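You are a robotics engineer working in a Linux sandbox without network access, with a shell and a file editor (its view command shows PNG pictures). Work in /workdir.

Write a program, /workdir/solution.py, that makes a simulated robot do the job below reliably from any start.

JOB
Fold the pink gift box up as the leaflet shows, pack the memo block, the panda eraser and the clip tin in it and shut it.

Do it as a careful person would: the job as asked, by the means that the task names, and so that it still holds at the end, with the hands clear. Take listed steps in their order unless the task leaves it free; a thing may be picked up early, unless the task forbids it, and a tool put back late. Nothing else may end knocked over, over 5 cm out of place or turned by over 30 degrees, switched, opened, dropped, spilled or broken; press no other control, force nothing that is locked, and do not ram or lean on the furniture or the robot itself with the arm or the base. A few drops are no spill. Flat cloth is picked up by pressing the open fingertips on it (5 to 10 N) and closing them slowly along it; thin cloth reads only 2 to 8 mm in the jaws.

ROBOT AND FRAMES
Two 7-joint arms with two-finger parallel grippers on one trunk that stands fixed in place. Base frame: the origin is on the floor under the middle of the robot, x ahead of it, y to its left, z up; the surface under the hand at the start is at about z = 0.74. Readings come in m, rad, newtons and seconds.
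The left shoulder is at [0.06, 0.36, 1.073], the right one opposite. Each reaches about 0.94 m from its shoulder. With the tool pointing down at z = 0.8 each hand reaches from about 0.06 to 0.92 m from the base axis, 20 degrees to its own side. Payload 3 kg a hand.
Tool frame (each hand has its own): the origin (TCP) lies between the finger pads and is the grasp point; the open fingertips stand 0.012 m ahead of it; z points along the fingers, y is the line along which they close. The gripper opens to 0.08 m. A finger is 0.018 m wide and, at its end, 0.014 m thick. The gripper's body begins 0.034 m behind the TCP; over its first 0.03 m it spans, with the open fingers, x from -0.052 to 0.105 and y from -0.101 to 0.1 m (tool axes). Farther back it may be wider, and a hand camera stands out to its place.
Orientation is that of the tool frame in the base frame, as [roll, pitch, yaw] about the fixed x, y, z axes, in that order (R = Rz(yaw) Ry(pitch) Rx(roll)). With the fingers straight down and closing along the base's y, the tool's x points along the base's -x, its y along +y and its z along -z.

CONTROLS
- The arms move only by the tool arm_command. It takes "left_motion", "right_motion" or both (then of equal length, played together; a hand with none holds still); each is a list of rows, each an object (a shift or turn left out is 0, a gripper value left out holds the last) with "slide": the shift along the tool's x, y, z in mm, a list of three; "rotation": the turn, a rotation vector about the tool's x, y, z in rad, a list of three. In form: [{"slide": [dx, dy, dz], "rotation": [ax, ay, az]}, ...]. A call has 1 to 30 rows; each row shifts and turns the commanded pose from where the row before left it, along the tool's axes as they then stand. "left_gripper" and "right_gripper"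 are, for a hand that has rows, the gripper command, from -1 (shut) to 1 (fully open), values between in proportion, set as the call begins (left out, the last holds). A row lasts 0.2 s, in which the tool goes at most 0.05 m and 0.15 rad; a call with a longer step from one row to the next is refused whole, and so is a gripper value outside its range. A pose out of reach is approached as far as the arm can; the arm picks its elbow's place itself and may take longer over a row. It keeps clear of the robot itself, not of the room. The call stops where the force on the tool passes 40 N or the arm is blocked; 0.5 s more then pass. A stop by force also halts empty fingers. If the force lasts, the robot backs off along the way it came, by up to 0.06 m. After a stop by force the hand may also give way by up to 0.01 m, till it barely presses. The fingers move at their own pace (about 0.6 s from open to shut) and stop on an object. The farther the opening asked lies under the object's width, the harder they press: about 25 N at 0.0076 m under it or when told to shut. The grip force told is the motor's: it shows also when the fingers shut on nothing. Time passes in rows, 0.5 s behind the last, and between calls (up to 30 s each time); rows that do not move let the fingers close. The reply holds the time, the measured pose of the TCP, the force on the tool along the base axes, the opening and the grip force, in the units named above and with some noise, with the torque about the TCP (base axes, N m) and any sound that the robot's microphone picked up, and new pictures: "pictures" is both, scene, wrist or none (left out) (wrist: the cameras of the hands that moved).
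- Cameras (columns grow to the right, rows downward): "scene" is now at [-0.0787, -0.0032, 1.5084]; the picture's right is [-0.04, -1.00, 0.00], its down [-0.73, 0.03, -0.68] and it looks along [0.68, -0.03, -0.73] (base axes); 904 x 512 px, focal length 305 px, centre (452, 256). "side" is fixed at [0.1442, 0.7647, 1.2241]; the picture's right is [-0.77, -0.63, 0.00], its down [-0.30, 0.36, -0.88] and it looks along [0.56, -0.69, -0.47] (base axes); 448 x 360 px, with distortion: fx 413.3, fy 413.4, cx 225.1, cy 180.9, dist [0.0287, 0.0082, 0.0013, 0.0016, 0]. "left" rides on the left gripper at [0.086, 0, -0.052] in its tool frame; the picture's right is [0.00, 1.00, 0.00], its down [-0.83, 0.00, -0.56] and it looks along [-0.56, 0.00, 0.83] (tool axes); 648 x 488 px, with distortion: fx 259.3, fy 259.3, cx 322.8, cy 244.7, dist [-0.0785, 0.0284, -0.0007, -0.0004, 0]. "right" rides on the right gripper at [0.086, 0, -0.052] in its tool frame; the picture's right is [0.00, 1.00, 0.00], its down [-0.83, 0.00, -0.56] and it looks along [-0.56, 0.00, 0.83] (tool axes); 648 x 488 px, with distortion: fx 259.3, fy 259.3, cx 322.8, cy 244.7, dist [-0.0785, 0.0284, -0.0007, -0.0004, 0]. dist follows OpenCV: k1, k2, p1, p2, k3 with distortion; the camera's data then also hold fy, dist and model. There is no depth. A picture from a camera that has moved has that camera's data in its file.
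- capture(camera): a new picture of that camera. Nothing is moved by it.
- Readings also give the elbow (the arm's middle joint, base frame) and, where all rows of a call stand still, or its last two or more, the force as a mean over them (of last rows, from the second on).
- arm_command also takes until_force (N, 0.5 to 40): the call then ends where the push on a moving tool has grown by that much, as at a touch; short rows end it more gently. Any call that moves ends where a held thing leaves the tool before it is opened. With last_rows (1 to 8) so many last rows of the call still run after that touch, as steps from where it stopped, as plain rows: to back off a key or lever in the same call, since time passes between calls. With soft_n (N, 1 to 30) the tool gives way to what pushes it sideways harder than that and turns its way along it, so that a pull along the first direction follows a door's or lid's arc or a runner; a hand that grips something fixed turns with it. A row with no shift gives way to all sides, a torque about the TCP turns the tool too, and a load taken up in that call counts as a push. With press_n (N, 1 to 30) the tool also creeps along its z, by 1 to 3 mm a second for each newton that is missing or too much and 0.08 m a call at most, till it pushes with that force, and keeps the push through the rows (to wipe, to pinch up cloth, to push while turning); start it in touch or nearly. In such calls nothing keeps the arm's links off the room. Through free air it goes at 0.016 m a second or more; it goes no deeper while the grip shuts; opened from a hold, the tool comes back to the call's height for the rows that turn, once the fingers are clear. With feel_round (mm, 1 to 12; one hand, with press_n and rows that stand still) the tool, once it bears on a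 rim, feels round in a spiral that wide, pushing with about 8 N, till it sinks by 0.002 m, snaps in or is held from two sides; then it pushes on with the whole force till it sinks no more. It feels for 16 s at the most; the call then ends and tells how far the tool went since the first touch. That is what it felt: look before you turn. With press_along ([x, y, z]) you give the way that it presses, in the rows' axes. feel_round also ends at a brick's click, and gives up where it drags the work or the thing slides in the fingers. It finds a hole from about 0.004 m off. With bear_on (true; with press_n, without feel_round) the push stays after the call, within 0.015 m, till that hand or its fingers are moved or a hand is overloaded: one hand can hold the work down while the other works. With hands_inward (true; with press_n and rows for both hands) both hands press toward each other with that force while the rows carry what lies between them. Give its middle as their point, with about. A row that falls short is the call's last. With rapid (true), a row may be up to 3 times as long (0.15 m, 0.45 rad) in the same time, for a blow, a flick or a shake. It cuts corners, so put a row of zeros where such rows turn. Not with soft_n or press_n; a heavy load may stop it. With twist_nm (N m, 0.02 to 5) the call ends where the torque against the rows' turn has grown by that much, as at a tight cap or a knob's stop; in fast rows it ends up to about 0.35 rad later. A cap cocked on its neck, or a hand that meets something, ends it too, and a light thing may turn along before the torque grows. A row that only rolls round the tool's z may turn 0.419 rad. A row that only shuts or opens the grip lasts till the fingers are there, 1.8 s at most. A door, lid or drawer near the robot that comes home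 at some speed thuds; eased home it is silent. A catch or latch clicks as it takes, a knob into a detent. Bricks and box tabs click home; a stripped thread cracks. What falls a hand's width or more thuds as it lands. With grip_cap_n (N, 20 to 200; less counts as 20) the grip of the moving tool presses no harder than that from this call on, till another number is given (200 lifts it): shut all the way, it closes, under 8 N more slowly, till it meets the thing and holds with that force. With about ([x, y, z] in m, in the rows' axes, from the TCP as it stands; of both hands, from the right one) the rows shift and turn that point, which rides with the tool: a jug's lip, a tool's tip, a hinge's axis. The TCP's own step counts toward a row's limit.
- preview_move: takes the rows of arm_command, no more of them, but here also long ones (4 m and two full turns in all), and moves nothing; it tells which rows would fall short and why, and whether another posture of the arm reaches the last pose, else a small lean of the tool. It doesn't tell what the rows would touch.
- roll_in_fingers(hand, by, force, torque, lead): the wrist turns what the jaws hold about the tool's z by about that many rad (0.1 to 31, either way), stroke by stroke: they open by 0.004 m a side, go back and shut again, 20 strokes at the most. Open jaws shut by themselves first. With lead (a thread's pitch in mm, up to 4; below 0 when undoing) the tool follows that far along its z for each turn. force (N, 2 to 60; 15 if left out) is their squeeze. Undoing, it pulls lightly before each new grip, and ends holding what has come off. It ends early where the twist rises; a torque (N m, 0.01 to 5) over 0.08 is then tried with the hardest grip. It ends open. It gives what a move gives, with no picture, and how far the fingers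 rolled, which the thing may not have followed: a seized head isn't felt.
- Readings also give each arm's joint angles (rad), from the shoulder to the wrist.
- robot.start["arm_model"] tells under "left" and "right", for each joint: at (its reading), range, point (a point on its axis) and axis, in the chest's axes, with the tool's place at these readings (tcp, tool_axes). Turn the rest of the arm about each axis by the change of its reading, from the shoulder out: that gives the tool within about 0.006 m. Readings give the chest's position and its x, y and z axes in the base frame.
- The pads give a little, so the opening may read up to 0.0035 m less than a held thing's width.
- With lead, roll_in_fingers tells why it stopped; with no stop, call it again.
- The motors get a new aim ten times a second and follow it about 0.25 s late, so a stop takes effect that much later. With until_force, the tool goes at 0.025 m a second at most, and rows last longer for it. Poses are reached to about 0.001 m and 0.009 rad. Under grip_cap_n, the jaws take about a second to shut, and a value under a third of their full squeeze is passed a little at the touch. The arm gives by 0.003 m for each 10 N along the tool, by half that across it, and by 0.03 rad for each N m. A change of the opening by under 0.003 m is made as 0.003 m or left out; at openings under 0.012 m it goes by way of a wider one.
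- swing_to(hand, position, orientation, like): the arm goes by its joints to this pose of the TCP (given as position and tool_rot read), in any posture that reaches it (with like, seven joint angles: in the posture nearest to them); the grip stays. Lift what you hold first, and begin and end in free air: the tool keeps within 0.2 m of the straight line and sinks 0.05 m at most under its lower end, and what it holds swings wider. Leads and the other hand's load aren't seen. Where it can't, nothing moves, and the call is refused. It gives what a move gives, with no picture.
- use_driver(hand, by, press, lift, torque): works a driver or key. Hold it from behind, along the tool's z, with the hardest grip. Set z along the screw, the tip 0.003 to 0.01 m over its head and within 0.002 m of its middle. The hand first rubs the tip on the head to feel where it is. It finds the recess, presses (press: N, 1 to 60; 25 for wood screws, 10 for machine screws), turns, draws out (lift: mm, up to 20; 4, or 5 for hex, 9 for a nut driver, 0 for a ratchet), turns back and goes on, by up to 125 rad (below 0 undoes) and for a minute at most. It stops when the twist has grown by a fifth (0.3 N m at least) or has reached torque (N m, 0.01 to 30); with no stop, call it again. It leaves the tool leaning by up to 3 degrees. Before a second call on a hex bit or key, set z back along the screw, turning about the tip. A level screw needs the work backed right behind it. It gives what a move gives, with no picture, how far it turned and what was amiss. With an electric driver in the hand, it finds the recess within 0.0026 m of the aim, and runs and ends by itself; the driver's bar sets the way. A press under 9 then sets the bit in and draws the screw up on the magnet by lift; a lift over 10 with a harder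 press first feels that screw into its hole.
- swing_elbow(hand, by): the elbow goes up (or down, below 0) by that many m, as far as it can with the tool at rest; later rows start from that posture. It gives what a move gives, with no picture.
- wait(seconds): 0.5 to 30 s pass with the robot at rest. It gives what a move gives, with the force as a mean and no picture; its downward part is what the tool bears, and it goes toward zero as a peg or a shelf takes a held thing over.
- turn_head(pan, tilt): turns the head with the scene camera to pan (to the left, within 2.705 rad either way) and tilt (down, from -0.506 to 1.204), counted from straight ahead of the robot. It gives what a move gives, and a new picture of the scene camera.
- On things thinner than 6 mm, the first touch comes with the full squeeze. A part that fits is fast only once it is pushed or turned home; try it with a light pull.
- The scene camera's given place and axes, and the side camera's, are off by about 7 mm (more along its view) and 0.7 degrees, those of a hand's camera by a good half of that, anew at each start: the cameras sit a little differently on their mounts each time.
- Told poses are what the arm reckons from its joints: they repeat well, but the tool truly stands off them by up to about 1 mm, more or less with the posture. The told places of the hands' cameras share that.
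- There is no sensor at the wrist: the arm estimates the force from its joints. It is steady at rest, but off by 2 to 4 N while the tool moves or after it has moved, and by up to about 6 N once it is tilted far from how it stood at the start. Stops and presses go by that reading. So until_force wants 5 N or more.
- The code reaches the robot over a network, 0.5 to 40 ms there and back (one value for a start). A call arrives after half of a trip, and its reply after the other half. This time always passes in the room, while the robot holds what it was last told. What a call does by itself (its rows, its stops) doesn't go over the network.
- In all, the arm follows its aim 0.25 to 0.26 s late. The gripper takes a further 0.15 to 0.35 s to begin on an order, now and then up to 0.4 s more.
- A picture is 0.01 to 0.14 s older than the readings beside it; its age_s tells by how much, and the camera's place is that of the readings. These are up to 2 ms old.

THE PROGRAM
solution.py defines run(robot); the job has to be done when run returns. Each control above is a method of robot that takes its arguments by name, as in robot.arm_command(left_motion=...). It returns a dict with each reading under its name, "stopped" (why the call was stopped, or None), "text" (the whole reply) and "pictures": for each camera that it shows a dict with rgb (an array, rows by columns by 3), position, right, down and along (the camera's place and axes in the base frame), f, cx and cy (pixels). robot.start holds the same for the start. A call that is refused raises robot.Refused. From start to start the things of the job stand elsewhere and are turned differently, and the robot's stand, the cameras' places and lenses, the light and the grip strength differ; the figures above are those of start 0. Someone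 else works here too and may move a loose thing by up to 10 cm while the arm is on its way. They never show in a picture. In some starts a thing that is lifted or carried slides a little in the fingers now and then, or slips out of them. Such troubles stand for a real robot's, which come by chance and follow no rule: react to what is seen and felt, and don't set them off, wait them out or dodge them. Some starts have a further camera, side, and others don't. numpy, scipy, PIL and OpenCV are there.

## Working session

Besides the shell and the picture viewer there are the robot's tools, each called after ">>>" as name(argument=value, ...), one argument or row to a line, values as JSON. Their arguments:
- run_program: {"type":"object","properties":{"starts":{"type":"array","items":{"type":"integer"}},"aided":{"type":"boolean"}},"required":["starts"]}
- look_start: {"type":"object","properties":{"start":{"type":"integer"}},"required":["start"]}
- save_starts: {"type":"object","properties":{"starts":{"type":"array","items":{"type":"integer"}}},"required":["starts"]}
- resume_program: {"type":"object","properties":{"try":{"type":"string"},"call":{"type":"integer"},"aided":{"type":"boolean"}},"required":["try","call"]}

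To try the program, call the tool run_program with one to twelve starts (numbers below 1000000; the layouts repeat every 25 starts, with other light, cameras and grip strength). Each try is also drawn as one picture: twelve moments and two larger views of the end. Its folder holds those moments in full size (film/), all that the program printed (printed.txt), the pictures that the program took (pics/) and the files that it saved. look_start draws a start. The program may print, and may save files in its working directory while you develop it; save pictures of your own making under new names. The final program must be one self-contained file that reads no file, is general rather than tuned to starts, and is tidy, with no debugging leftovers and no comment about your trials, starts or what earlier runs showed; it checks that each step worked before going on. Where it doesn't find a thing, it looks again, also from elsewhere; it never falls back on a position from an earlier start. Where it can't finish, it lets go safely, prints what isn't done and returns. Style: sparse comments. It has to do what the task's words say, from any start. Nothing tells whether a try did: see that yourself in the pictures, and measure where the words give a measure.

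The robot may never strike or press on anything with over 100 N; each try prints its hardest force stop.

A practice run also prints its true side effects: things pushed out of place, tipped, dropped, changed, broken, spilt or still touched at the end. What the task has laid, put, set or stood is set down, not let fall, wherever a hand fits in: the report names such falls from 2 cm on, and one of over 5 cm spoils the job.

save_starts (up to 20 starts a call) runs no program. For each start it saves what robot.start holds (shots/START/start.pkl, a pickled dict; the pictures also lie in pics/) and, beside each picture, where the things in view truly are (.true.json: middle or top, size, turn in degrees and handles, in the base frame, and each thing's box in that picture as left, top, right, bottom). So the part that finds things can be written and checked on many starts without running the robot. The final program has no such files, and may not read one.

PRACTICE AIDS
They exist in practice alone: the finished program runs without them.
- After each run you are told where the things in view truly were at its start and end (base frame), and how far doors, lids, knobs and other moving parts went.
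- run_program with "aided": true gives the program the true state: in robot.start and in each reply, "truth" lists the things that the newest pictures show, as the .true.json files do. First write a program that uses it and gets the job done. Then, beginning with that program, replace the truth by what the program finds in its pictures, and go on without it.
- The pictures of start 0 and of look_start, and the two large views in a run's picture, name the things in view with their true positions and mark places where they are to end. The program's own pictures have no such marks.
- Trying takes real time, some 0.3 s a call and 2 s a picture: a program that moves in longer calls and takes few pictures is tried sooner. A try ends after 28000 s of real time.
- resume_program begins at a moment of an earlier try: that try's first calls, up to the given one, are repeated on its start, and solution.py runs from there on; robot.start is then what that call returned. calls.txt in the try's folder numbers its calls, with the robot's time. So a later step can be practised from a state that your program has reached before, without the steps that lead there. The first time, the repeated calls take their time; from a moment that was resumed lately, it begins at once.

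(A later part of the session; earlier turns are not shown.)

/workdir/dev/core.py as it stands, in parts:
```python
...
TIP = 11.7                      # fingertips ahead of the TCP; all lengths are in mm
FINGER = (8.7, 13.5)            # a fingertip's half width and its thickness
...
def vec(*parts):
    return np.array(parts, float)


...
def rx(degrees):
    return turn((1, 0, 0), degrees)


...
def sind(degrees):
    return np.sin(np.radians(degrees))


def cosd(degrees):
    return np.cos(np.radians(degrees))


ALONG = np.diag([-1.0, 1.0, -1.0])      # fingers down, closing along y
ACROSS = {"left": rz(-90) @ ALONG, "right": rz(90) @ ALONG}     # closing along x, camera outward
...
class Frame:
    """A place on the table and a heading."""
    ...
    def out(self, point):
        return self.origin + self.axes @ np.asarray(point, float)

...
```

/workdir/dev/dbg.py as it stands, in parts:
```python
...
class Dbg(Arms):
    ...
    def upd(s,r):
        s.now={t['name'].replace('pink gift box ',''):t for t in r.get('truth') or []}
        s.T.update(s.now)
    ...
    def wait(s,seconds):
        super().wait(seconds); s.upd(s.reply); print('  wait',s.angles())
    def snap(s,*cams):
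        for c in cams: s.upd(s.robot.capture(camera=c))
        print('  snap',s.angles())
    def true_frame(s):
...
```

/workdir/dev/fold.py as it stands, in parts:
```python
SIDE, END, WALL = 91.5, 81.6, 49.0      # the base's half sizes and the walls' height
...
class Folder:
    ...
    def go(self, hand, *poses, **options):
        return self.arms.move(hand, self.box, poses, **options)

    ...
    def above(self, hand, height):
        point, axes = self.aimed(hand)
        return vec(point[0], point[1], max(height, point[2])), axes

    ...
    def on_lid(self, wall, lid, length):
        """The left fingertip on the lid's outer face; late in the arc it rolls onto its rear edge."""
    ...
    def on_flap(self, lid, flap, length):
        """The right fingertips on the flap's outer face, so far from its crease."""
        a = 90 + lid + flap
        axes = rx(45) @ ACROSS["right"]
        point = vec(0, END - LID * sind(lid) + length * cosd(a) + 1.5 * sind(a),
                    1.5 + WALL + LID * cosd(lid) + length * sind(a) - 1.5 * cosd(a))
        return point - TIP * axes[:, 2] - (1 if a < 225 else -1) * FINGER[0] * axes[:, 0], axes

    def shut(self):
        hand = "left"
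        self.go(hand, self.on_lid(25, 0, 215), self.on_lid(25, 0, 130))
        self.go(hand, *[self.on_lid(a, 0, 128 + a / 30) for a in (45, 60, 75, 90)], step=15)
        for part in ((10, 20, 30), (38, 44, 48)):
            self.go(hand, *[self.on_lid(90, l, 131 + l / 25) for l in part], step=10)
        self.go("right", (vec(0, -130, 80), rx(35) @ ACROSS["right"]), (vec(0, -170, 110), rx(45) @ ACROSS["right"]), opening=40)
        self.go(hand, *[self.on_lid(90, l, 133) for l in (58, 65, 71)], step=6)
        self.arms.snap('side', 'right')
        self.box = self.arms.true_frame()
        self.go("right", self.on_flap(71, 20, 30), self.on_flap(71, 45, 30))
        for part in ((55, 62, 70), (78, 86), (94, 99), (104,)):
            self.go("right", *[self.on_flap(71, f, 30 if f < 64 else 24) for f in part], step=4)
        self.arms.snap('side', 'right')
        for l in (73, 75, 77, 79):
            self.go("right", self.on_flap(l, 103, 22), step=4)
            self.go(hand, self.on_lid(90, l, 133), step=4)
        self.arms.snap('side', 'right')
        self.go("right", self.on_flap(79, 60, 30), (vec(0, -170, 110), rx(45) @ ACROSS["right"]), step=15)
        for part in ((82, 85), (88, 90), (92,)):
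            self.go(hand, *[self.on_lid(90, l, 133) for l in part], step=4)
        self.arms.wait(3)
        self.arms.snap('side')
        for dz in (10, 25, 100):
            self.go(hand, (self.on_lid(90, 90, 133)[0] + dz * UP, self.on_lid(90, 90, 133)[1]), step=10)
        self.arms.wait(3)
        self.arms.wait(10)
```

>>> resume_program(
  try="038_start0",
  call=230,
  aided=true,
)

```text
start 0: the program ran to its end; ended at 491 s after 38 calls; force stops 0; side effects: gift flap is still touched; picture: runs/039_start0/film.png
truly, at the start (base frame, m): pink gift box middle [0.591, 0.111, 0.741], turned -13.0 degrees; memo block middle [0.663, -0.159, 0.753], turned 112.0 degrees; pink gift box inside top [0.591, 0.113, 0.743], turned -13.0 degrees; panda eraser middle [0.587, -0.185, 0.752], turned 103.0 degrees; clip tin middle [0.746, -0.131, 0.753], turned 109.0 degrees; pink gift box left side middle [0.478, 0.136, 0.741], turned to 0.0 degrees (shut 90.0, open 0.0); pink gift box left back ear middle [0.501, 0.239, 0.741], turned to 0.0 degrees (shut 90.0, open 0.0); blue present tray middle [0.67, -0.157, 0.746], turned 19.0 degrees; pink gift box back wall middle [0.614, 0.215, 0.741], turned to -0.0 degrees (shut 90.0, open 0.0); pink gift box left front ear middle [0.454, 0.031, 0.741], turned to -0.0 degrees (shut 90.0, open 0.0); pink gift box front wall middle [0.568, 0.007, 0.741], turned to -0.0 degrees (shut 90.0, open 0.0); pink gift box left lid wing middle [0.533, 0.339, 0.741], turned to 0.0 degrees (shut 90.0, open 0.0); pink gift box wall top middle [0.562, -0.02, 0.741], turned to -0.0 degrees (shut 90.0, open 0.0); pink gift box inner wall middle [0.556, -0.047, 0.741], turned to 0.0 degrees (shut 90.0, open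 0.0); pink gift box lid middle [0.636, 0.313, 0.741], turned to 0.0 degrees (shut 90.0, open 0.0); pink gift box right side middle [0.704, 0.086, 0.741], turned to 0.0 degrees (shut 90.0, open 0.0)
truly, at the end (base frame, m): pink gift box middle [0.544, 0.107, 0.741], turned 1.0 degrees; panda eraser middle [0.587, -0.185, 0.752], turned 103.0 degrees; pink gift box lid flap middle [0.545, 0.059, 0.892], turned to 25.8 degrees (shut 90.0, open 0.0); pink gift box lid middle [0.544, 0.137, 0.838], turned to 60.0 degrees (shut 90.0, open 0.0); pink gift box wall top middle [0.545, 0.029, 0.791], turned to 84.5 degrees (shut 90.0, open 0.0); pink gift box front wall middle [0.545, 0.025, 0.766], turned to 89.4 degrees (shut 90.0, open 0.0); pink gift box inner wall middle [0.545, 0.032, 0.767], turned to 94.6 degrees (shut 90.0, open 0.0); pink gift box right lid wing middle [0.631, 0.124, 0.826], turned to 87.9 degrees (shut 90.0, open 0.0); pink gift box left lid wing middle [0.456, 0.122, 0.826], turned to 88.3 degrees (shut 90.0, open 0.0); pink gift box right side middle [0.636, 0.108, 0.766], turned to 89.1 degrees (shut 90.0, open 0.0); pink gift box left side middle [0.452, 0.106, 0.766], turned to 89.1 degrees (shut 90.0, open 0.0); blue present tray middle [0.67, -0.157, 0.746], turned 19.0 degrees; pink gift box back wall middle [0.543, 0.193, 0.766], turned to 80.7 degrees (shut 90.0, open 0.0); pink gift box right back ear middle [0.607, 0.187, 0.766], turned to 88.9 degrees (shut 90.0, open 0.0); pink gift box left back ear middle [0.479, 0.185, 0.766], turned to 88.9 degrees (shut 90.0, open 0.0)
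truly, parts that move: pink gift box left side turns from 90 (shut) to 0 (open) degrees: 0 at the start, 0 to 89.1 on the way, 89.1 at the end; pink gift box left back ear turns from 90 (shut) to 0 (open) degrees: 0 at the start, 0 to 91.4 on the way, 88.9 at the end; pink gift box back wall turns from 90 (shut) to 0 (open) degrees: -0 at the start, -0.2 to 90.5 on the way, 80.7 at the end; pink gift box left front ear turns from 90 (shut) to 0 (open) degrees: -0 at the start, -0 to -0 on the way, -0 at the end; pink gift box front wall turns from 90 (shut) to 0 (open) degrees: -0 at the start, -0 to 90.5 on the way, 89.4 at the end; pink gift box left lid wing turns from 90 (shut) to 0 (open) degrees: 0 at the start, 0 to 88.4 on the way, 88.3 at the end; pink gift box wall top turns from 90 (shut) to 0 (open) degrees: -0 at the start, -0 to 84.5 on the way, 84.5 at the end; pink gift box inner wall turns from 90 (shut) to 0 (open) degrees: 0 at the start, 0 to 98.6 on the way, 94.6 at the end
frame [546.2 114.2] 0.7 5 t=433
1 l [ -0.1 259.5  76.5]   F [2 0 0] w0/20N |o18 [0 0 2] 0  wt=80 fw=90 iw=99 l=10 lf=56 llw=88 rlw=88 rs=89 ls=89 bw=34 rbe=91 lbe=91 
2 l [ -0.1  97.9 181.8]   F [ 2  2 -2] w0/20N |o18 [0 0 2] 0  l=18 bw=77 
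3 l [  0.1  31.7 166.5]   F [4 1 1] w0/19N |o18 [0 0 2] 0  l=29 bw=90 
4 l [  0.    1.  142.9]   F [ 1  2 -1] w0/19N |o17 [0 0 2] 0  l=47 
5 r [  0.3 -86.3  79.7] e[-1.  -1.  16.5]  F [ 1 -1 -1] w60 |o2 [ 0 -2  1] 0  l=46 lf=46 
6 r [  -0.  -169.   110.4]   F [1 0 0] w40 |o1 [ 0 -6  1] 0  l=46 lf=45 
7 l [  0.2 -27.3 104.1]   F [0 3 1] w0/20N |o1 [ -1 -14   1] -1  l=68 
  snap 
frame [544.8  99.6] 0.5 5 t=450
8 r [ -0.2 -91.9 103.6]   F [ 0 -1  0] w40 |o2 [ 0 -1  1] -0  lf=55 
9 r [ -0.3 -92.9  85.6]   F [ 0 -1  0] w40 |o1 [0 4 1] 1  lf=62 l=71 
10 r [  0.6 -87.9  81.7]   F [ 1 -1  0] w40 |o1 [ 0 11  1] 1  l=72 
11 r [  0.3 -82.6  79.6]   F [ 2 -1  0] w40 |o1 [ 0 17  1] 1   
12 r [  0.5 -80.8  79.7]   F [1 0 0] w40 |o1 [ 0 20  1] 1  lf=62 
  snap 
13 r [  0.5 -81.5  76.2]   F [1 0 0] w40 |o1 [ 0 21  1] 1  l=72 
14 l [  0.6 -29.3  99.8]   F [1 1 0] w0/19N |o1 [ 0 17  1] 1  lf=58 l=75 
15 r [  0.3 -81.8  71.3]   F [1 0 0] w40 |o2 [ 0 18  1] 1  l=76 
16 l [  0.6 -31.1  96.2]   F [ 1  0 -1] w0/20N |o1 [ 0 19  1] 1  lf=56 
17 r [  0.3 -83.   65.5]   F [1 0 0] w40 |o2 [ 0 19  1] 1  l=78 
18 l [ -0.4 -33.4  92. ]   F [ 1  0 -1] w0/20N |o2 [-1 18  1] -0   
19 r [  0.6 -83.1  60.1]   F [ 1 -1  1] w40 |o2 [-1 18  1] -0  l=80 
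20 l [ -0.7 -34.8  88.3]   F [1 1 1] w0/20N |o1 [-1 19  1] -0   
  snap 
21 r [   0.1 -169.7  111.5]   F [ 0  0 -1] w40 |o2 [-1 19  1] -0   
22 l [ -0.4 -37.8  76.5]   F [0 2 2] w0/19N |o2 [-1 18  1] -0  lf=43 l=85 
23 l [ -0.1 -39.1  70.2] e[-0.1  0.3  4.6]  F [-3  4  9] w0/20N |o2 [-1 18  1] -0  lf=12 l=88 rbe=90 lbe=90 
24 l [  0.1 -40.1  69. ] e[ 0.1 -0.3  7.7]  F [-6  3 16] w0/19N |o2 [-1 18  1] -0  wt=84 lf=6 iw=95 fw=90 
  wait 
  snap 
25 l [ -0.5 -39.6  75.5]   F [-1  2  0] w0/20N |o2 [-1 18  1] -0  lf=23 fw=89 l=86 bw=90 
26 l [ -0.3 -39.1  90.3]   F [ 0  0 -1] w0/20N |o2 [-1 16  1] -0  l=81 bw=89 
27 l [ -0.2 -39.3 165.6]   F [ 2  0 -2] w0/19N |o2 [-1  7  1] 1  lf=25 l=60 bw=81 rbe=89 lbe=89 
  wait 
  wait 
  snap
```

```bash
cd /workdir && python - <<'E'
s=open('dev/fold.py').read()
old=s[s.index('    def shut'):]
new='''    def swing_lid(self):
        hand = "left"
        self.go(hand, self.on_lid(25, 0, 215), self.on_lid(25, 0, 130))
        self.go(hand, *[self.on_lid(a, 0, 128 + a / 30) for a in (45, 60, 75, 90)], step=15)
        self.go(hand, *[self.on_lid(90, l, 131 + l / 25) for l in (10, 20, 30, 38)], step=10)
        self.go("right", (vec(0, -130, 70), rx(35) @ ACROSS["right"]), (vec(0, -170, 110), rx(45) @ ACROSS["right"]), opening=40)
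        self.go(hand, *[self.on_lid(90, l, 133) for l in (48, 58, 65, 73)], step=6)

    def astride(self, lid):
        """One left finger on the lid, the other behind the back wall."""
        axes = rx(lid - 98) @ ALONG
        length = 79 * axes[1, 1] / sind(lid) - 2
        point = vec(0, END - length * sind(lid) + 1.5 * cosd(lid), 1.5 + WALL + length * cosd(lid) + 1.5 * sind(lid))
        return point + 40 * axes[:, 1] - TIP * axes[:, 2], axes

    def tuck(self):
        axes = rx(35) @ ACROSS["right"]

        def on_top(lid, length, lift=0):
            point = vec(0, END - length * sind(lid), 3 + WALL + length * cosd(lid) + lift)
            return point - TIP * axes[:, 2] - FINGER[0] * axes[:, 0], axes

        self.go("right", on_top(72, 175, 35), on_top(72, 143, 25))
        self.go("right", on_top(73, 143), step=8)
        self.go("left", self.above("left", 150))
        self.box = Frame(*self.box.out(vec(0, 9, 0)), self.box.yaw)
        point, rot = self.astride(70)
        self.go("left", (point + vec(0, 30, 70), rot), (point + vec(0, 5, 15), rot), opening=80)
        self.go("left", (point, rot), step=6)
        self.arms.snap('side')
        self.go("right", on_top(72, 152, 25), on_top(72, 200, 25), self.on_flap(70, 20, 42), self.on_flap(70, 35, 36))
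        for part in ((55, 62, 70), (78, 86), (94, 99), (103,)):
            self.go("right", *[self.on_flap(71, f, 30 if f < 64 else 26) for f in part], step=4)
        self.arms.snap('side', 'right')
        for l in (73, 75, 77, 79):
            self.go("right", self.on_flap(l, 102, 24 - (l - 71) / 2), step=4)
            self.go("left", self.astride(l), step=4)
        self.arms.snap('side', 'right')
        self.go("right", self.on_flap(79, 60, 22), (vec(0, -170, 110), rx(45) @ ACROSS["right"]), step=15)
        for part in ((82, 85), (88, 90), (92,), (94,)):
            self.go("left", *[self.astride(l) for l in part], step=4)
        self.arms.wait(3)
        self.arms.snap('side')
        point, rot = self.astride(90)
        for dz in (5, 15, 100):
            self.go("left", (point + vec(0, 4, dz), rot), step=10)
        self.arms.wait(3)
        self.arms.wait(10)
'''
s=s.replace(old,new)
open('dev/fold.py','w').write(s)
E
cat > dev/p.py <<'E'


def run(robot):
    a=Dbg(robot); a.upd(robot.start); f=Folder(a); a.bearing.add('right')
    f.box=a.true_frame()
    f.swing_lid()
    a.snap('right'); f.box=a.true_frame()
    f.tuck()
    a.snap('side')
E
cat dev/core.py dev/dbg.py dev/fold.py dev/p.py > solution.py
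```

```text
(no output)
```

>>> resume_program(
  try="038_start0",
  call=230,
  aided=true,
)

```text
start 0: the program ran to its end; ended at 499 s after 43 calls; force stops 0; side effects: none; picture: runs/040_start0/film.png
truly, at the start (base frame, m): pink gift box middle [0.591, 0.111, 0.741], turned -13.0 degrees; memo block middle [0.663, -0.159, 0.753], turned 112.0 degrees; pink gift box inside top [0.591, 0.113, 0.743], turned -13.0 degrees; panda eraser middle [0.587, -0.185, 0.752], turned 103.0 degrees; clip tin middle [0.746, -0.131, 0.753], turned 109.0 degrees; pink gift box left side middle [0.478, 0.136, 0.741], turned to 0.0 degrees (shut 90.0, open 0.0); pink gift box left back ear middle [0.501, 0.239, 0.741], turned to 0.0 degrees (shut 90.0, open 0.0); blue present tray middle [0.67, -0.157, 0.746], turned 19.0 degrees; pink gift box back wall middle [0.614, 0.215, 0.741], turned to -0.0 degrees (shut 90.0, open 0.0); pink gift box left front ear middle [0.454, 0.031, 0.741], turned to -0.0 degrees (shut 90.0, open 0.0); pink gift box front wall middle [0.568, 0.007, 0.741], turned to -0.0 degrees (shut 90.0, open 0.0); pink gift box left lid wing middle [0.533, 0.339, 0.741], turned to 0.0 degrees (shut 90.0, open 0.0); pink gift box wall top middle [0.562, -0.02, 0.741], turned to -0.0 degrees (shut 90.0, open 0.0); pink gift box inner wall middle [0.556, -0.047, 0.741], turned to 0.0 degrees (shut 90.0, open 0.0); pink gift box lid middle [0.636, 0.313, 0.741], turned to 0.0 degrees (shut 90.0, open 0.0); pink gift box right side middle [0.704, 0.086, 0.741], turned to 0.0 degrees (shut 90.0, open 0.0)
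truly, at the end (base frame, m): pink gift box middle [0.547, 0.088, 0.741], turned 0.0 degrees; memo block middle [0.663, -0.159, 0.753], turned 112.0 degrees; panda eraser middle [0.587, -0.185, 0.752], turned 103.0 degrees; clip tin middle [0.746, -0.131, 0.753], turned 109.0 degrees; pink gift box wall top middle [0.547, 0.01, 0.791], turned to 81.2 degrees (shut 90.0, open 0.0); pink gift box lid middle [0.546, 0.095, 0.788], turned to 94.3 degrees (shut 90.0, open 0.0); pink gift box front wall middle [0.547, 0.007, 0.766], turned to 89.5 degrees (shut 90.0, open 0.0); pink gift box inner wall middle [0.547, 0.013, 0.767], turned to 98.3 degrees (shut 90.0, open 0.0); pink gift box lid flap middle [0.547, 0.018, 0.765], turned to 84.9 degrees (shut 90.0, open 0.0); pink gift box back wall middle [0.546, 0.171, 0.766], turned to 87.6 degrees (shut 90.0, open 0.0); pink gift box left front ear middle [0.485, 0.009, 0.766], turned to 89.6 degrees (shut 90.0, open 0.0); pink gift box left back ear middle [0.482, 0.166, 0.766], turned to 89.8 degrees (shut 90.0, open 0.0); pink gift box left lid wing middle [0.459, 0.092, 0.769], turned to 88.3 degrees (shut 90.0, open 0.0); pink gift box left side middle [0.455, 0.088, 0.766], turned to 89.6 degrees (shut 90.0, open 0.0); pink gift box right side middle [0.638, 0.089, 0.766], turned to 89.6 degrees (shut 90.0, open 0.0); blue present tray middle [0.67, -0.157, 0.746], turned 19.0 degrees
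truly, parts that move: pink gift box left side turns from 90 (shut) to 0 (open) degrees: 0 at the start, 0 to 89.6 on the way, 89.6 at the end; pink gift box left back ear turns from 90 (shut) to 0 (open) degrees: 0 at the start, 0 to 91.3 on the way, 89.8 at the end; pink gift box back wall turns from 90 (shut) to 0 (open) degrees: -0 at the start, -0 to 90.5 on the way, 87.6 at the end; pink gift box left front ear turns from 90 (shut) to 0 (open) degrees: -0 at the start, -0 to 89.8 on the way, 89.6 at the end; pink gift box front wall turns from 90 (shut) to 0 (open) degrees: -0 at the start, -0 to 89.7 on the way, 89.5 at the end; pink gift box left lid wing turns from 90 (shut) to 0 (open) degrees: 0 at the start, 0 to 88.4 on the way, 88.3 at the end; pink gift box wall top turns from 90 (shut) to 0 (open) degrees: -0 at the start, -0 to 81.2 on the way, 81.2 at the end; pink gift box inner wall turns from 90 (shut) to 0 (open) degrees: 0 at the start, 0 to 98.6 on the way, 98.3 at the end
frame [546.2 114.2] 0.7 5 t=433
1 l [ -0.1 259.5  76.5]   F [2 0 0] w0/20N |o18 [0 0 2] 0  wt=80 fw=90 iw=99 lfe=90 l=10 lf=56 llw=88 rlw=88 rs=89 ls=89 bw=34 lbe=91 
2 l [ -0.1  97.9 181.8]   F [ 2  2 -2] w0/20N |o18 [0 0 2] 0  l=18 bw=77 
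3 l [ -0.3  16.4 156.4]   F [2 1 1] w0/19N |o18 [0 0 2] 0  l=37 bw=90 
4 r [  0.  -85.8  80.3] e[-1.3 -0.5 17.1]  F [ 1  0 -1] w60 |o2 [ 1 -9  1] 0  l=34 
5 r [   0.8 -170.6  109.6]   F [ 1 -1 -1] w40 |o1 [  1 -20   1] 0  l=30 
6 l [  0.3 -29.6  99.2]   F [1 1 1] w0/20N |o2 [ -1 -32   1] 0  l=67 
  snap rbe=91
frame [546.2  82.2] 0.7 5 t=449
7 r [ -0.4 -53.5 136.2]   F [ 0 -1  0] w40 |o2 [ 0 -1  1] -1   
8 r [  0.3 -54.1 109.2]   F [0 0 0] w40 |o2 [0 0 1] -1  l=72 
9 l [  0.5   2.3 149.5]   F [ 0  1 -1] w0/19N |o1 [0 0 1] -1   
10 l [ 0.  70.1 82.2]   F [1 1 0] w80 |o1 [0 0 1] -1   
11 l [-0.1 64.4 68.5]   F [0 1 0] w80 |o1 [0 0 1] -1   
  snap 
12 r [  0.9 -90.3 109.5]   F [0 0 0] w40 |o1 [ 0 -2  1] 0  bw=89 l=67 
13 r [  0.6 -85.7  83.2]   F [1 0 1] w40 |o2 [1 8 1] -1  lf=62 l=75 bw=88 
14 r [  0.7 -81.1  79.6]   F [ 2 -2  1] w40 |o3 [ 1 10  1] -1  lf=72 l=76 bw=87 
15 r [  0.9 -75.5  77.3]   F [ 1 -3  1] w40 |o4 [ 1 10  1] -1  lf=84 l=78 bw=86 
16 r [  0.6 -73.8  76.7]   F [ 1 -4  1] w40 |o4 [ 1 10  1] 0  lf=89 lbe=89 rbe=89 
  snap 
17 r [  0.4 -74.3  74.7]   F [ 1 -3  2] w40 |o4 [ 1 10  1] 0   
18 l [ 0.  63.9 67.3]   F [ 0  5 -2] w80 |o4 [1 9 2] 0  lf=91 
19 r [  0.4 -74.8  70.6]   F [ 1 -4  1] w40 |o5 [ 1 10  2] 0  lf=92 
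20 l [ 0.4 62.5 66.3]   F [ 1  5 -2] w80 |o4 [1 9 2] 0  l=80 
21 r [ -0.1 -75.3  66.9]   F [ 2 -3  1] w40 |o5 [1 9 2] 0   
22 l [ 0.1 61.3 65.8]   F [ 0  5 -2] w80 |o3 [1 9 2] 0  l=81 
23 r [  0.6 -75.6  64.8] e[ 0.6 -0.4  3. ]  F [ 1 -3  7] w40 |o4 [1 9 2] 0   
24 l [ 0.2 60.4 65.1]   F [-1  4  1] w80 |o8 [1 9 1] 0  lf=93 bw=87 
  snap 
25 r [   0.8 -161.1  110.3]   F [ 0  1 -1] w40 |o3 [1 8 1] 0  l=83 bw=86 lf=92 
26 l [ 0.1 57.6 61.5]   F [0 1 0] w80 |o1 [1 7 1] 0  l=88 lf=90 
27 l [ 0.1 56.3 58.5]   F [1 1 1] w80 |o1 [1 7 1] 0  l=92 bw=87 lf=87 
28 l [ 0.3 55.2 57.6]   F [1 2 1] w80 |o1 [1 7 1] -1  l=94 ls=89 rs=89 lf=86 
29 l [ 0.5 54.8 58.2] e[0.5 0.4 2.7]  F [0 2 4] w80 |o1 [1 7 1] -1  lbe=90 wt=81 lf=85 
  wait 
  snap 
30 l [-0.1 59.6 63.3]   F [1 1 0] w80 |o1 [1 6 1] -1   
31 l [-0.4 60.3 72.7]   F [ 1  1 -1] w80 |o1 [1 6 1] -1   
32 l [ -0.7  59.8 157.9]   F [ 1  0 -2] w80 |o1 [1 6 1] -1   
  wait 
  wait 
  snap
```

```bash
cd /workdir && python - <<'E'
import pickle,json,numpy as np,cv2,glob
s=pickle.load(open('shots/3/start.pkl','rb'))
print([k for k in s]); 
for c,p in s['pictures'].items(): print(c,{k:(v if k!='rgb' else v.shape) for k,v in p.items()})
ims=[]
for n in range(25):
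    s=pickle.load(open(f'shots/{n}/start.pkl','rb'))
    T={}
    for f in glob.glob(f'shots/{n}/pics/*.true.json'):
        T.update({t['name']:t for t in json.load(open(f))['things']})
    b=T['pink gift box']; t=T['blue present tray']
    print(n,np.round(np.array(b['centre'])*1000).astype(int),b['yaw'],b['size'],'tray',np.round(np.array(t['centre'][:2])*1000).astype(int),t['yaw'],'left %.0f'%(t['centre'][1]*1000+135*abs(np.sin(np.radians(t['yaw'])))+60*abs(np.cos(np.radians(t['yaw'])))),'L',np.round(np.array(s['left_position'])*1000).astype(int),'R',np.round(np.array(s['right_position'])*1000).astype(int),[k for k in T if not k.startswith('pink') and k not in('memo block','panda eraser','clip tin','blue present tray','gift box leaflet')])
    if n in(0,5,11,23):
        ims.append(np.hstack([cv2.rotate(s['pictures'][c]['rgb'][...,::-1].copy(),cv2.ROTATE_180) for c in('left','right')]))
im=np.vstack([np.hstack(ims[:2]),np.hstack(ims[2:])]); cv2.imwrite('pics/a.png',cv2.resize(im,None,fx=.6,fy=.6,interpolation=cv2.INTER_AREA))
E
```

```text
['stopped', 'text', 'time', 'left_position', 'left_tool_rot', 'left_force', 'left_wrist_torque', 'left_gripper_width', 'left_gripper_force', 'left_joint angles', 'left_elbow', 'right_position', 'right_tool_rot', 'right_force', 'right_wrist_torque', 'right_gripper_width', 'right_gripper_force', 'right_joint angles', 'right_elbow', 'chest position', 'chest axes', 'head pan, tilt', 'pictures', 'arm_model']
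scene {'position': array([-0.0788,  0.0152,  1.5103]), 'right': array([ 0.1755, -0.9845,  0.    ]), 'down': array([-0.7037, -0.1254, -0.6993]), 'along': array([ 0.6885,  0.1227, -0.7148]), 'f': 379.1, 'cx': 452.0, 'cy': 256.0, 'age_s': 0.109, 'rgb': (512, 904, 3)}
right {'position': array([ 0.4363, -0.194 ,  1.0481]), 'right': array([7.0e-04, 1.0e+00, 1.6e-03]), 'down': array([ 0.8243, -0.0015,  0.5662]), 'along': array([ 0.5662,  0.001 , -0.8243]), 'f': 259.3, 'cx': 322.8, 'cy': 244.7, 'fy': 259.3, 'dist': array([-0.0785,  0.0284, -0.0007, -0.0004,  0.    ]), 'model': 'radial', 'age_s': 0.101, 'rgb': (488, 648, 3)}
left {'position': array([0.3657, 0.2621, 1.0735]), 'right': array([-1.6e-03,  1.0e+00,  8.0e-04]), 'down': array([8.271e-01, 8.000e-04, 5.620e-01]), 'along': array([ 0.562 ,  0.0016, -0.8271]), 'f': 259.3, 'cx': 322.8, 'cy': 244.7, 'fy': 259.3, 'dist': array([-0.0785,  0.0284, -0.0007, -0.0004,  0.    ]), 'model': 'radial', 'age_s': 0.082, 'rgb': (488, 648, 3)}
side {'position': array([ 0.3049, -0.6309,  1.1426]), 'right': array([ 0.8981, -0.4399,  0.    ]), 'down': array([-0.1327, -0.271 , -0.9534]), 'along': array([ 0.4194,  0.8562, -0.3018]), 'f': 459.5, 'cx': 225.1, 'cy': 180.9, 'fy': 459.6, 'dist': array([0.0287, 0.0082, 0.0013, 0.0016, 0.    ]), 'model': 'radial', 'age_s': 0.09, 'rgb': (360, 448, 3)}
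0 [591 111 741] -13.0 [0.183, 0.163, 0.003] tray [ 670 -157] 19.0 left -56 L [ 499  159 1054] R [ 525 -312 1002] []
1 [642 247 741] -5.0 [0.183, 0.163, 0.003] tray [650 -72] -168.0 left 15 L [ 574  363 1052] R [ 540 -153 1029] []Traceback (most recent call last):
  File "<stdin>", line 11, in <module>
KeyError: 'blue present tray'
```

View /workdir/pics/a.png

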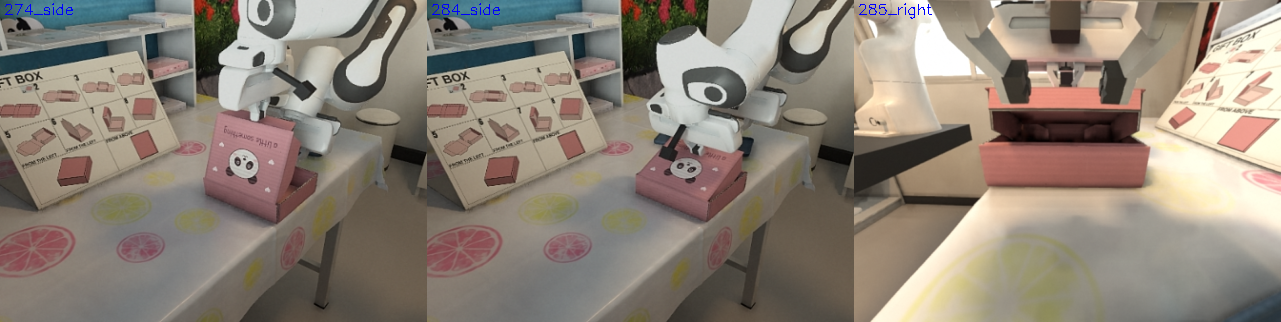

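```bash
cd /workdir && python - <<'E'
import pickle,json,numpy as np,cv2,glob
ims=[]
for n in range(25):
    s=pickle.load(open(f'shots/{n}/start.pkl','rb'))
    T={}
    for f in glob.glob(f'shots/{n}/pics/*.true.json'):
        T.update({t['name']:t for t in json.load(open(f))['things']})
    b=T['pink gift box']; t=[v for k,v in T.items() if 'tray' in k]
    t=t[0] if t else None
    print(n,np.round(np.array(b['centre'])*1000).astype(int),b['yaw'],b['size'][0],t and (t['name'],np.round(np.array(t['centre'][:2])*1000).astype(int).tolist(),t['yaw'],'left %.0f'%(t['centre'][1]*1000+135*abs(np.sin(np.radians(t['yaw'])))+60*abs(np.cos(np.radians(t['yaw']))))),'L',np.round(np.array(s['left_position'])*1000).astype(int),'R',np.round(np.array(s['right_position'])*1000).astype(int),[k for k in T if not k.startswith('pink') and k not in('memo block','panda eraser','clip tin','blue present tray','gift box leaflet')])
    if n in(2,5,11,23):
        ims.append(np.hstack([cv2.rotate(s['pictures'][c]['rgb'][...,::-1].copy(),cv2.ROTATE_180) for c in('left','right')]))
im=np.vstack([np.hstack(ims[:2]),np.hstack(ims[2:])]); cv2.imwrite('pics/a.png',cv2.resize(im,None,fx=.6,fy=.6,interpolation=cv2.INTER_AREA))
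E
```

```text
0 [591 111 741] -13.0 0.183 ('blue present tray', [670, -157], 19.0, 'left -56') L [ 499  159 1054] R [ 525 -312 1002] []
1 [642 247 741] -5.0 0.183 ('blue present tray', [650, -72], -168.0, 'left 15') L [ 574  363 1052] R [ 540 -153 1029] []
2 [626 138 741] -12.0 0.183 None L [514 259 981] R [ 566 -212 1019] []
3 [645 308 741] 28.0 0.183 ('blue present tray', [735, -124], -14.0, 'left -33') L [ 452  262 1021] R [ 522 -194  996] []
4 [549 138 741] -31.0 0.183 ('blue present tray', [643, -173], -36.0, 'left -45') L [ 498  167 1046] R [ 604 -332 1027] []
5 [594  60 741] 28.0 0.183 ('blue present tray', [660, -315], -41.0, 'left -181') L [ 408   46 1056] R [ 410 -324 1038] []
6 [614  86 741] -1.0 0.183 None L [653 174 980] R [ 409 -312  988] []
7 [514  95 741] -2.0 0.183 ('blue present tray', [508, -218], -158.0, 'left -112') L [ 497  171 1048] R [ 487 -241  992] []
8 [676  68 741] 8.0 0.183 ('blue present tray', [603, -291], -61.0, 'left -144') L [ 510  168 1027] R [ 592 -327 1020] []
9 [707 237 741] -5.0 0.183 ('blue present tray', [676, -134], -136.0, 'left 3') L [ 630  275 1063] R [ 581 -286  990] []
10 [653 103 741] 32.0 0.183 ('blue present tray', [699, -248], -7.0, 'left -172') L [ 646  137 1059] R [ 592 -270 1045] []
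11 [497  73 741] -23.0 0.183 ('blue present tray', [560, -301], -30.0, 'left -182') L [483  48 982] R [ 553 -318 1060] []
12 [719 289 741] 9.0 0.183 ('blue present tray', [762, -124], 123.0, 'left 22') L [ 620  319 1013] R [ 603 -140 1033] []
13 [655 239 741] 17.0 0.183 ('blue present tray', [728, -134], 62.0, 'left 13') L [ 495  193 1057] R [ 520 -221 1033] []
14 [647 138 741] -6.0 0.183 ('blue present tray', [646, -221], 91.0, 'left -85') L [ 569  226 1058] R [ 541 -318  991] []
15 [573 -25 741] 5.0 0.183 ('blue present tray', [608, -341], -26.0, 'left -228') L [ 603   26 1075] R [ 514 -392 1014] []
16 [675  45 741] 33.0 0.183 None L [ 509  124 1050] R [ 310 -697  985] []
17 [603 114 741] 11.0 0.183 ('blue present tray', [669, -276], -52.0, 'left -133') L [ 600  152 1024] R [ 602 -328 1023] []
18 [647 168 741] -10.0 0.183 ('blue present tray', [560, -169], 79.0, 'left -25') L [ 606  249 1038] R [ 470 -255 1012] []
19 [635 186 741] 14.0 0.183 ('blue present tray', [730, -172], -96.0, 'left -31') L [ 472  233 1079] R [ 568 -288 1020] []
20 [603 234 741] 3.0 0.183 ('blue present tray', [550, -86], -15.0, 'left 7') L [440 277 988] R [ 566 -146 1016] []
21 [710 210 741] -13.0 0.183 ('blue present tray', [749, -65], 6.0, 'left 9') L [ 501  218 1000] R [ 602 -218 1068] []
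22 [589 139 741] 22.0 0.183 ('blue present tray', [544, -228], -87.0, 'left -90') L [ 601  258 1015] R [ 638 -268 1053] []
23 [714 175 741] 25.0 0.183 ('blue present tray', [726, -177], -119.0, 'left -30') L [519 211 983] R [ 593 -245 1072] []
24 [642 156 741] -13.0 0.183 ('blue present tray', [670, -224], -135.0, 'left -86') L [ 642  248 1080] R [ 509 -293 1022] []
```

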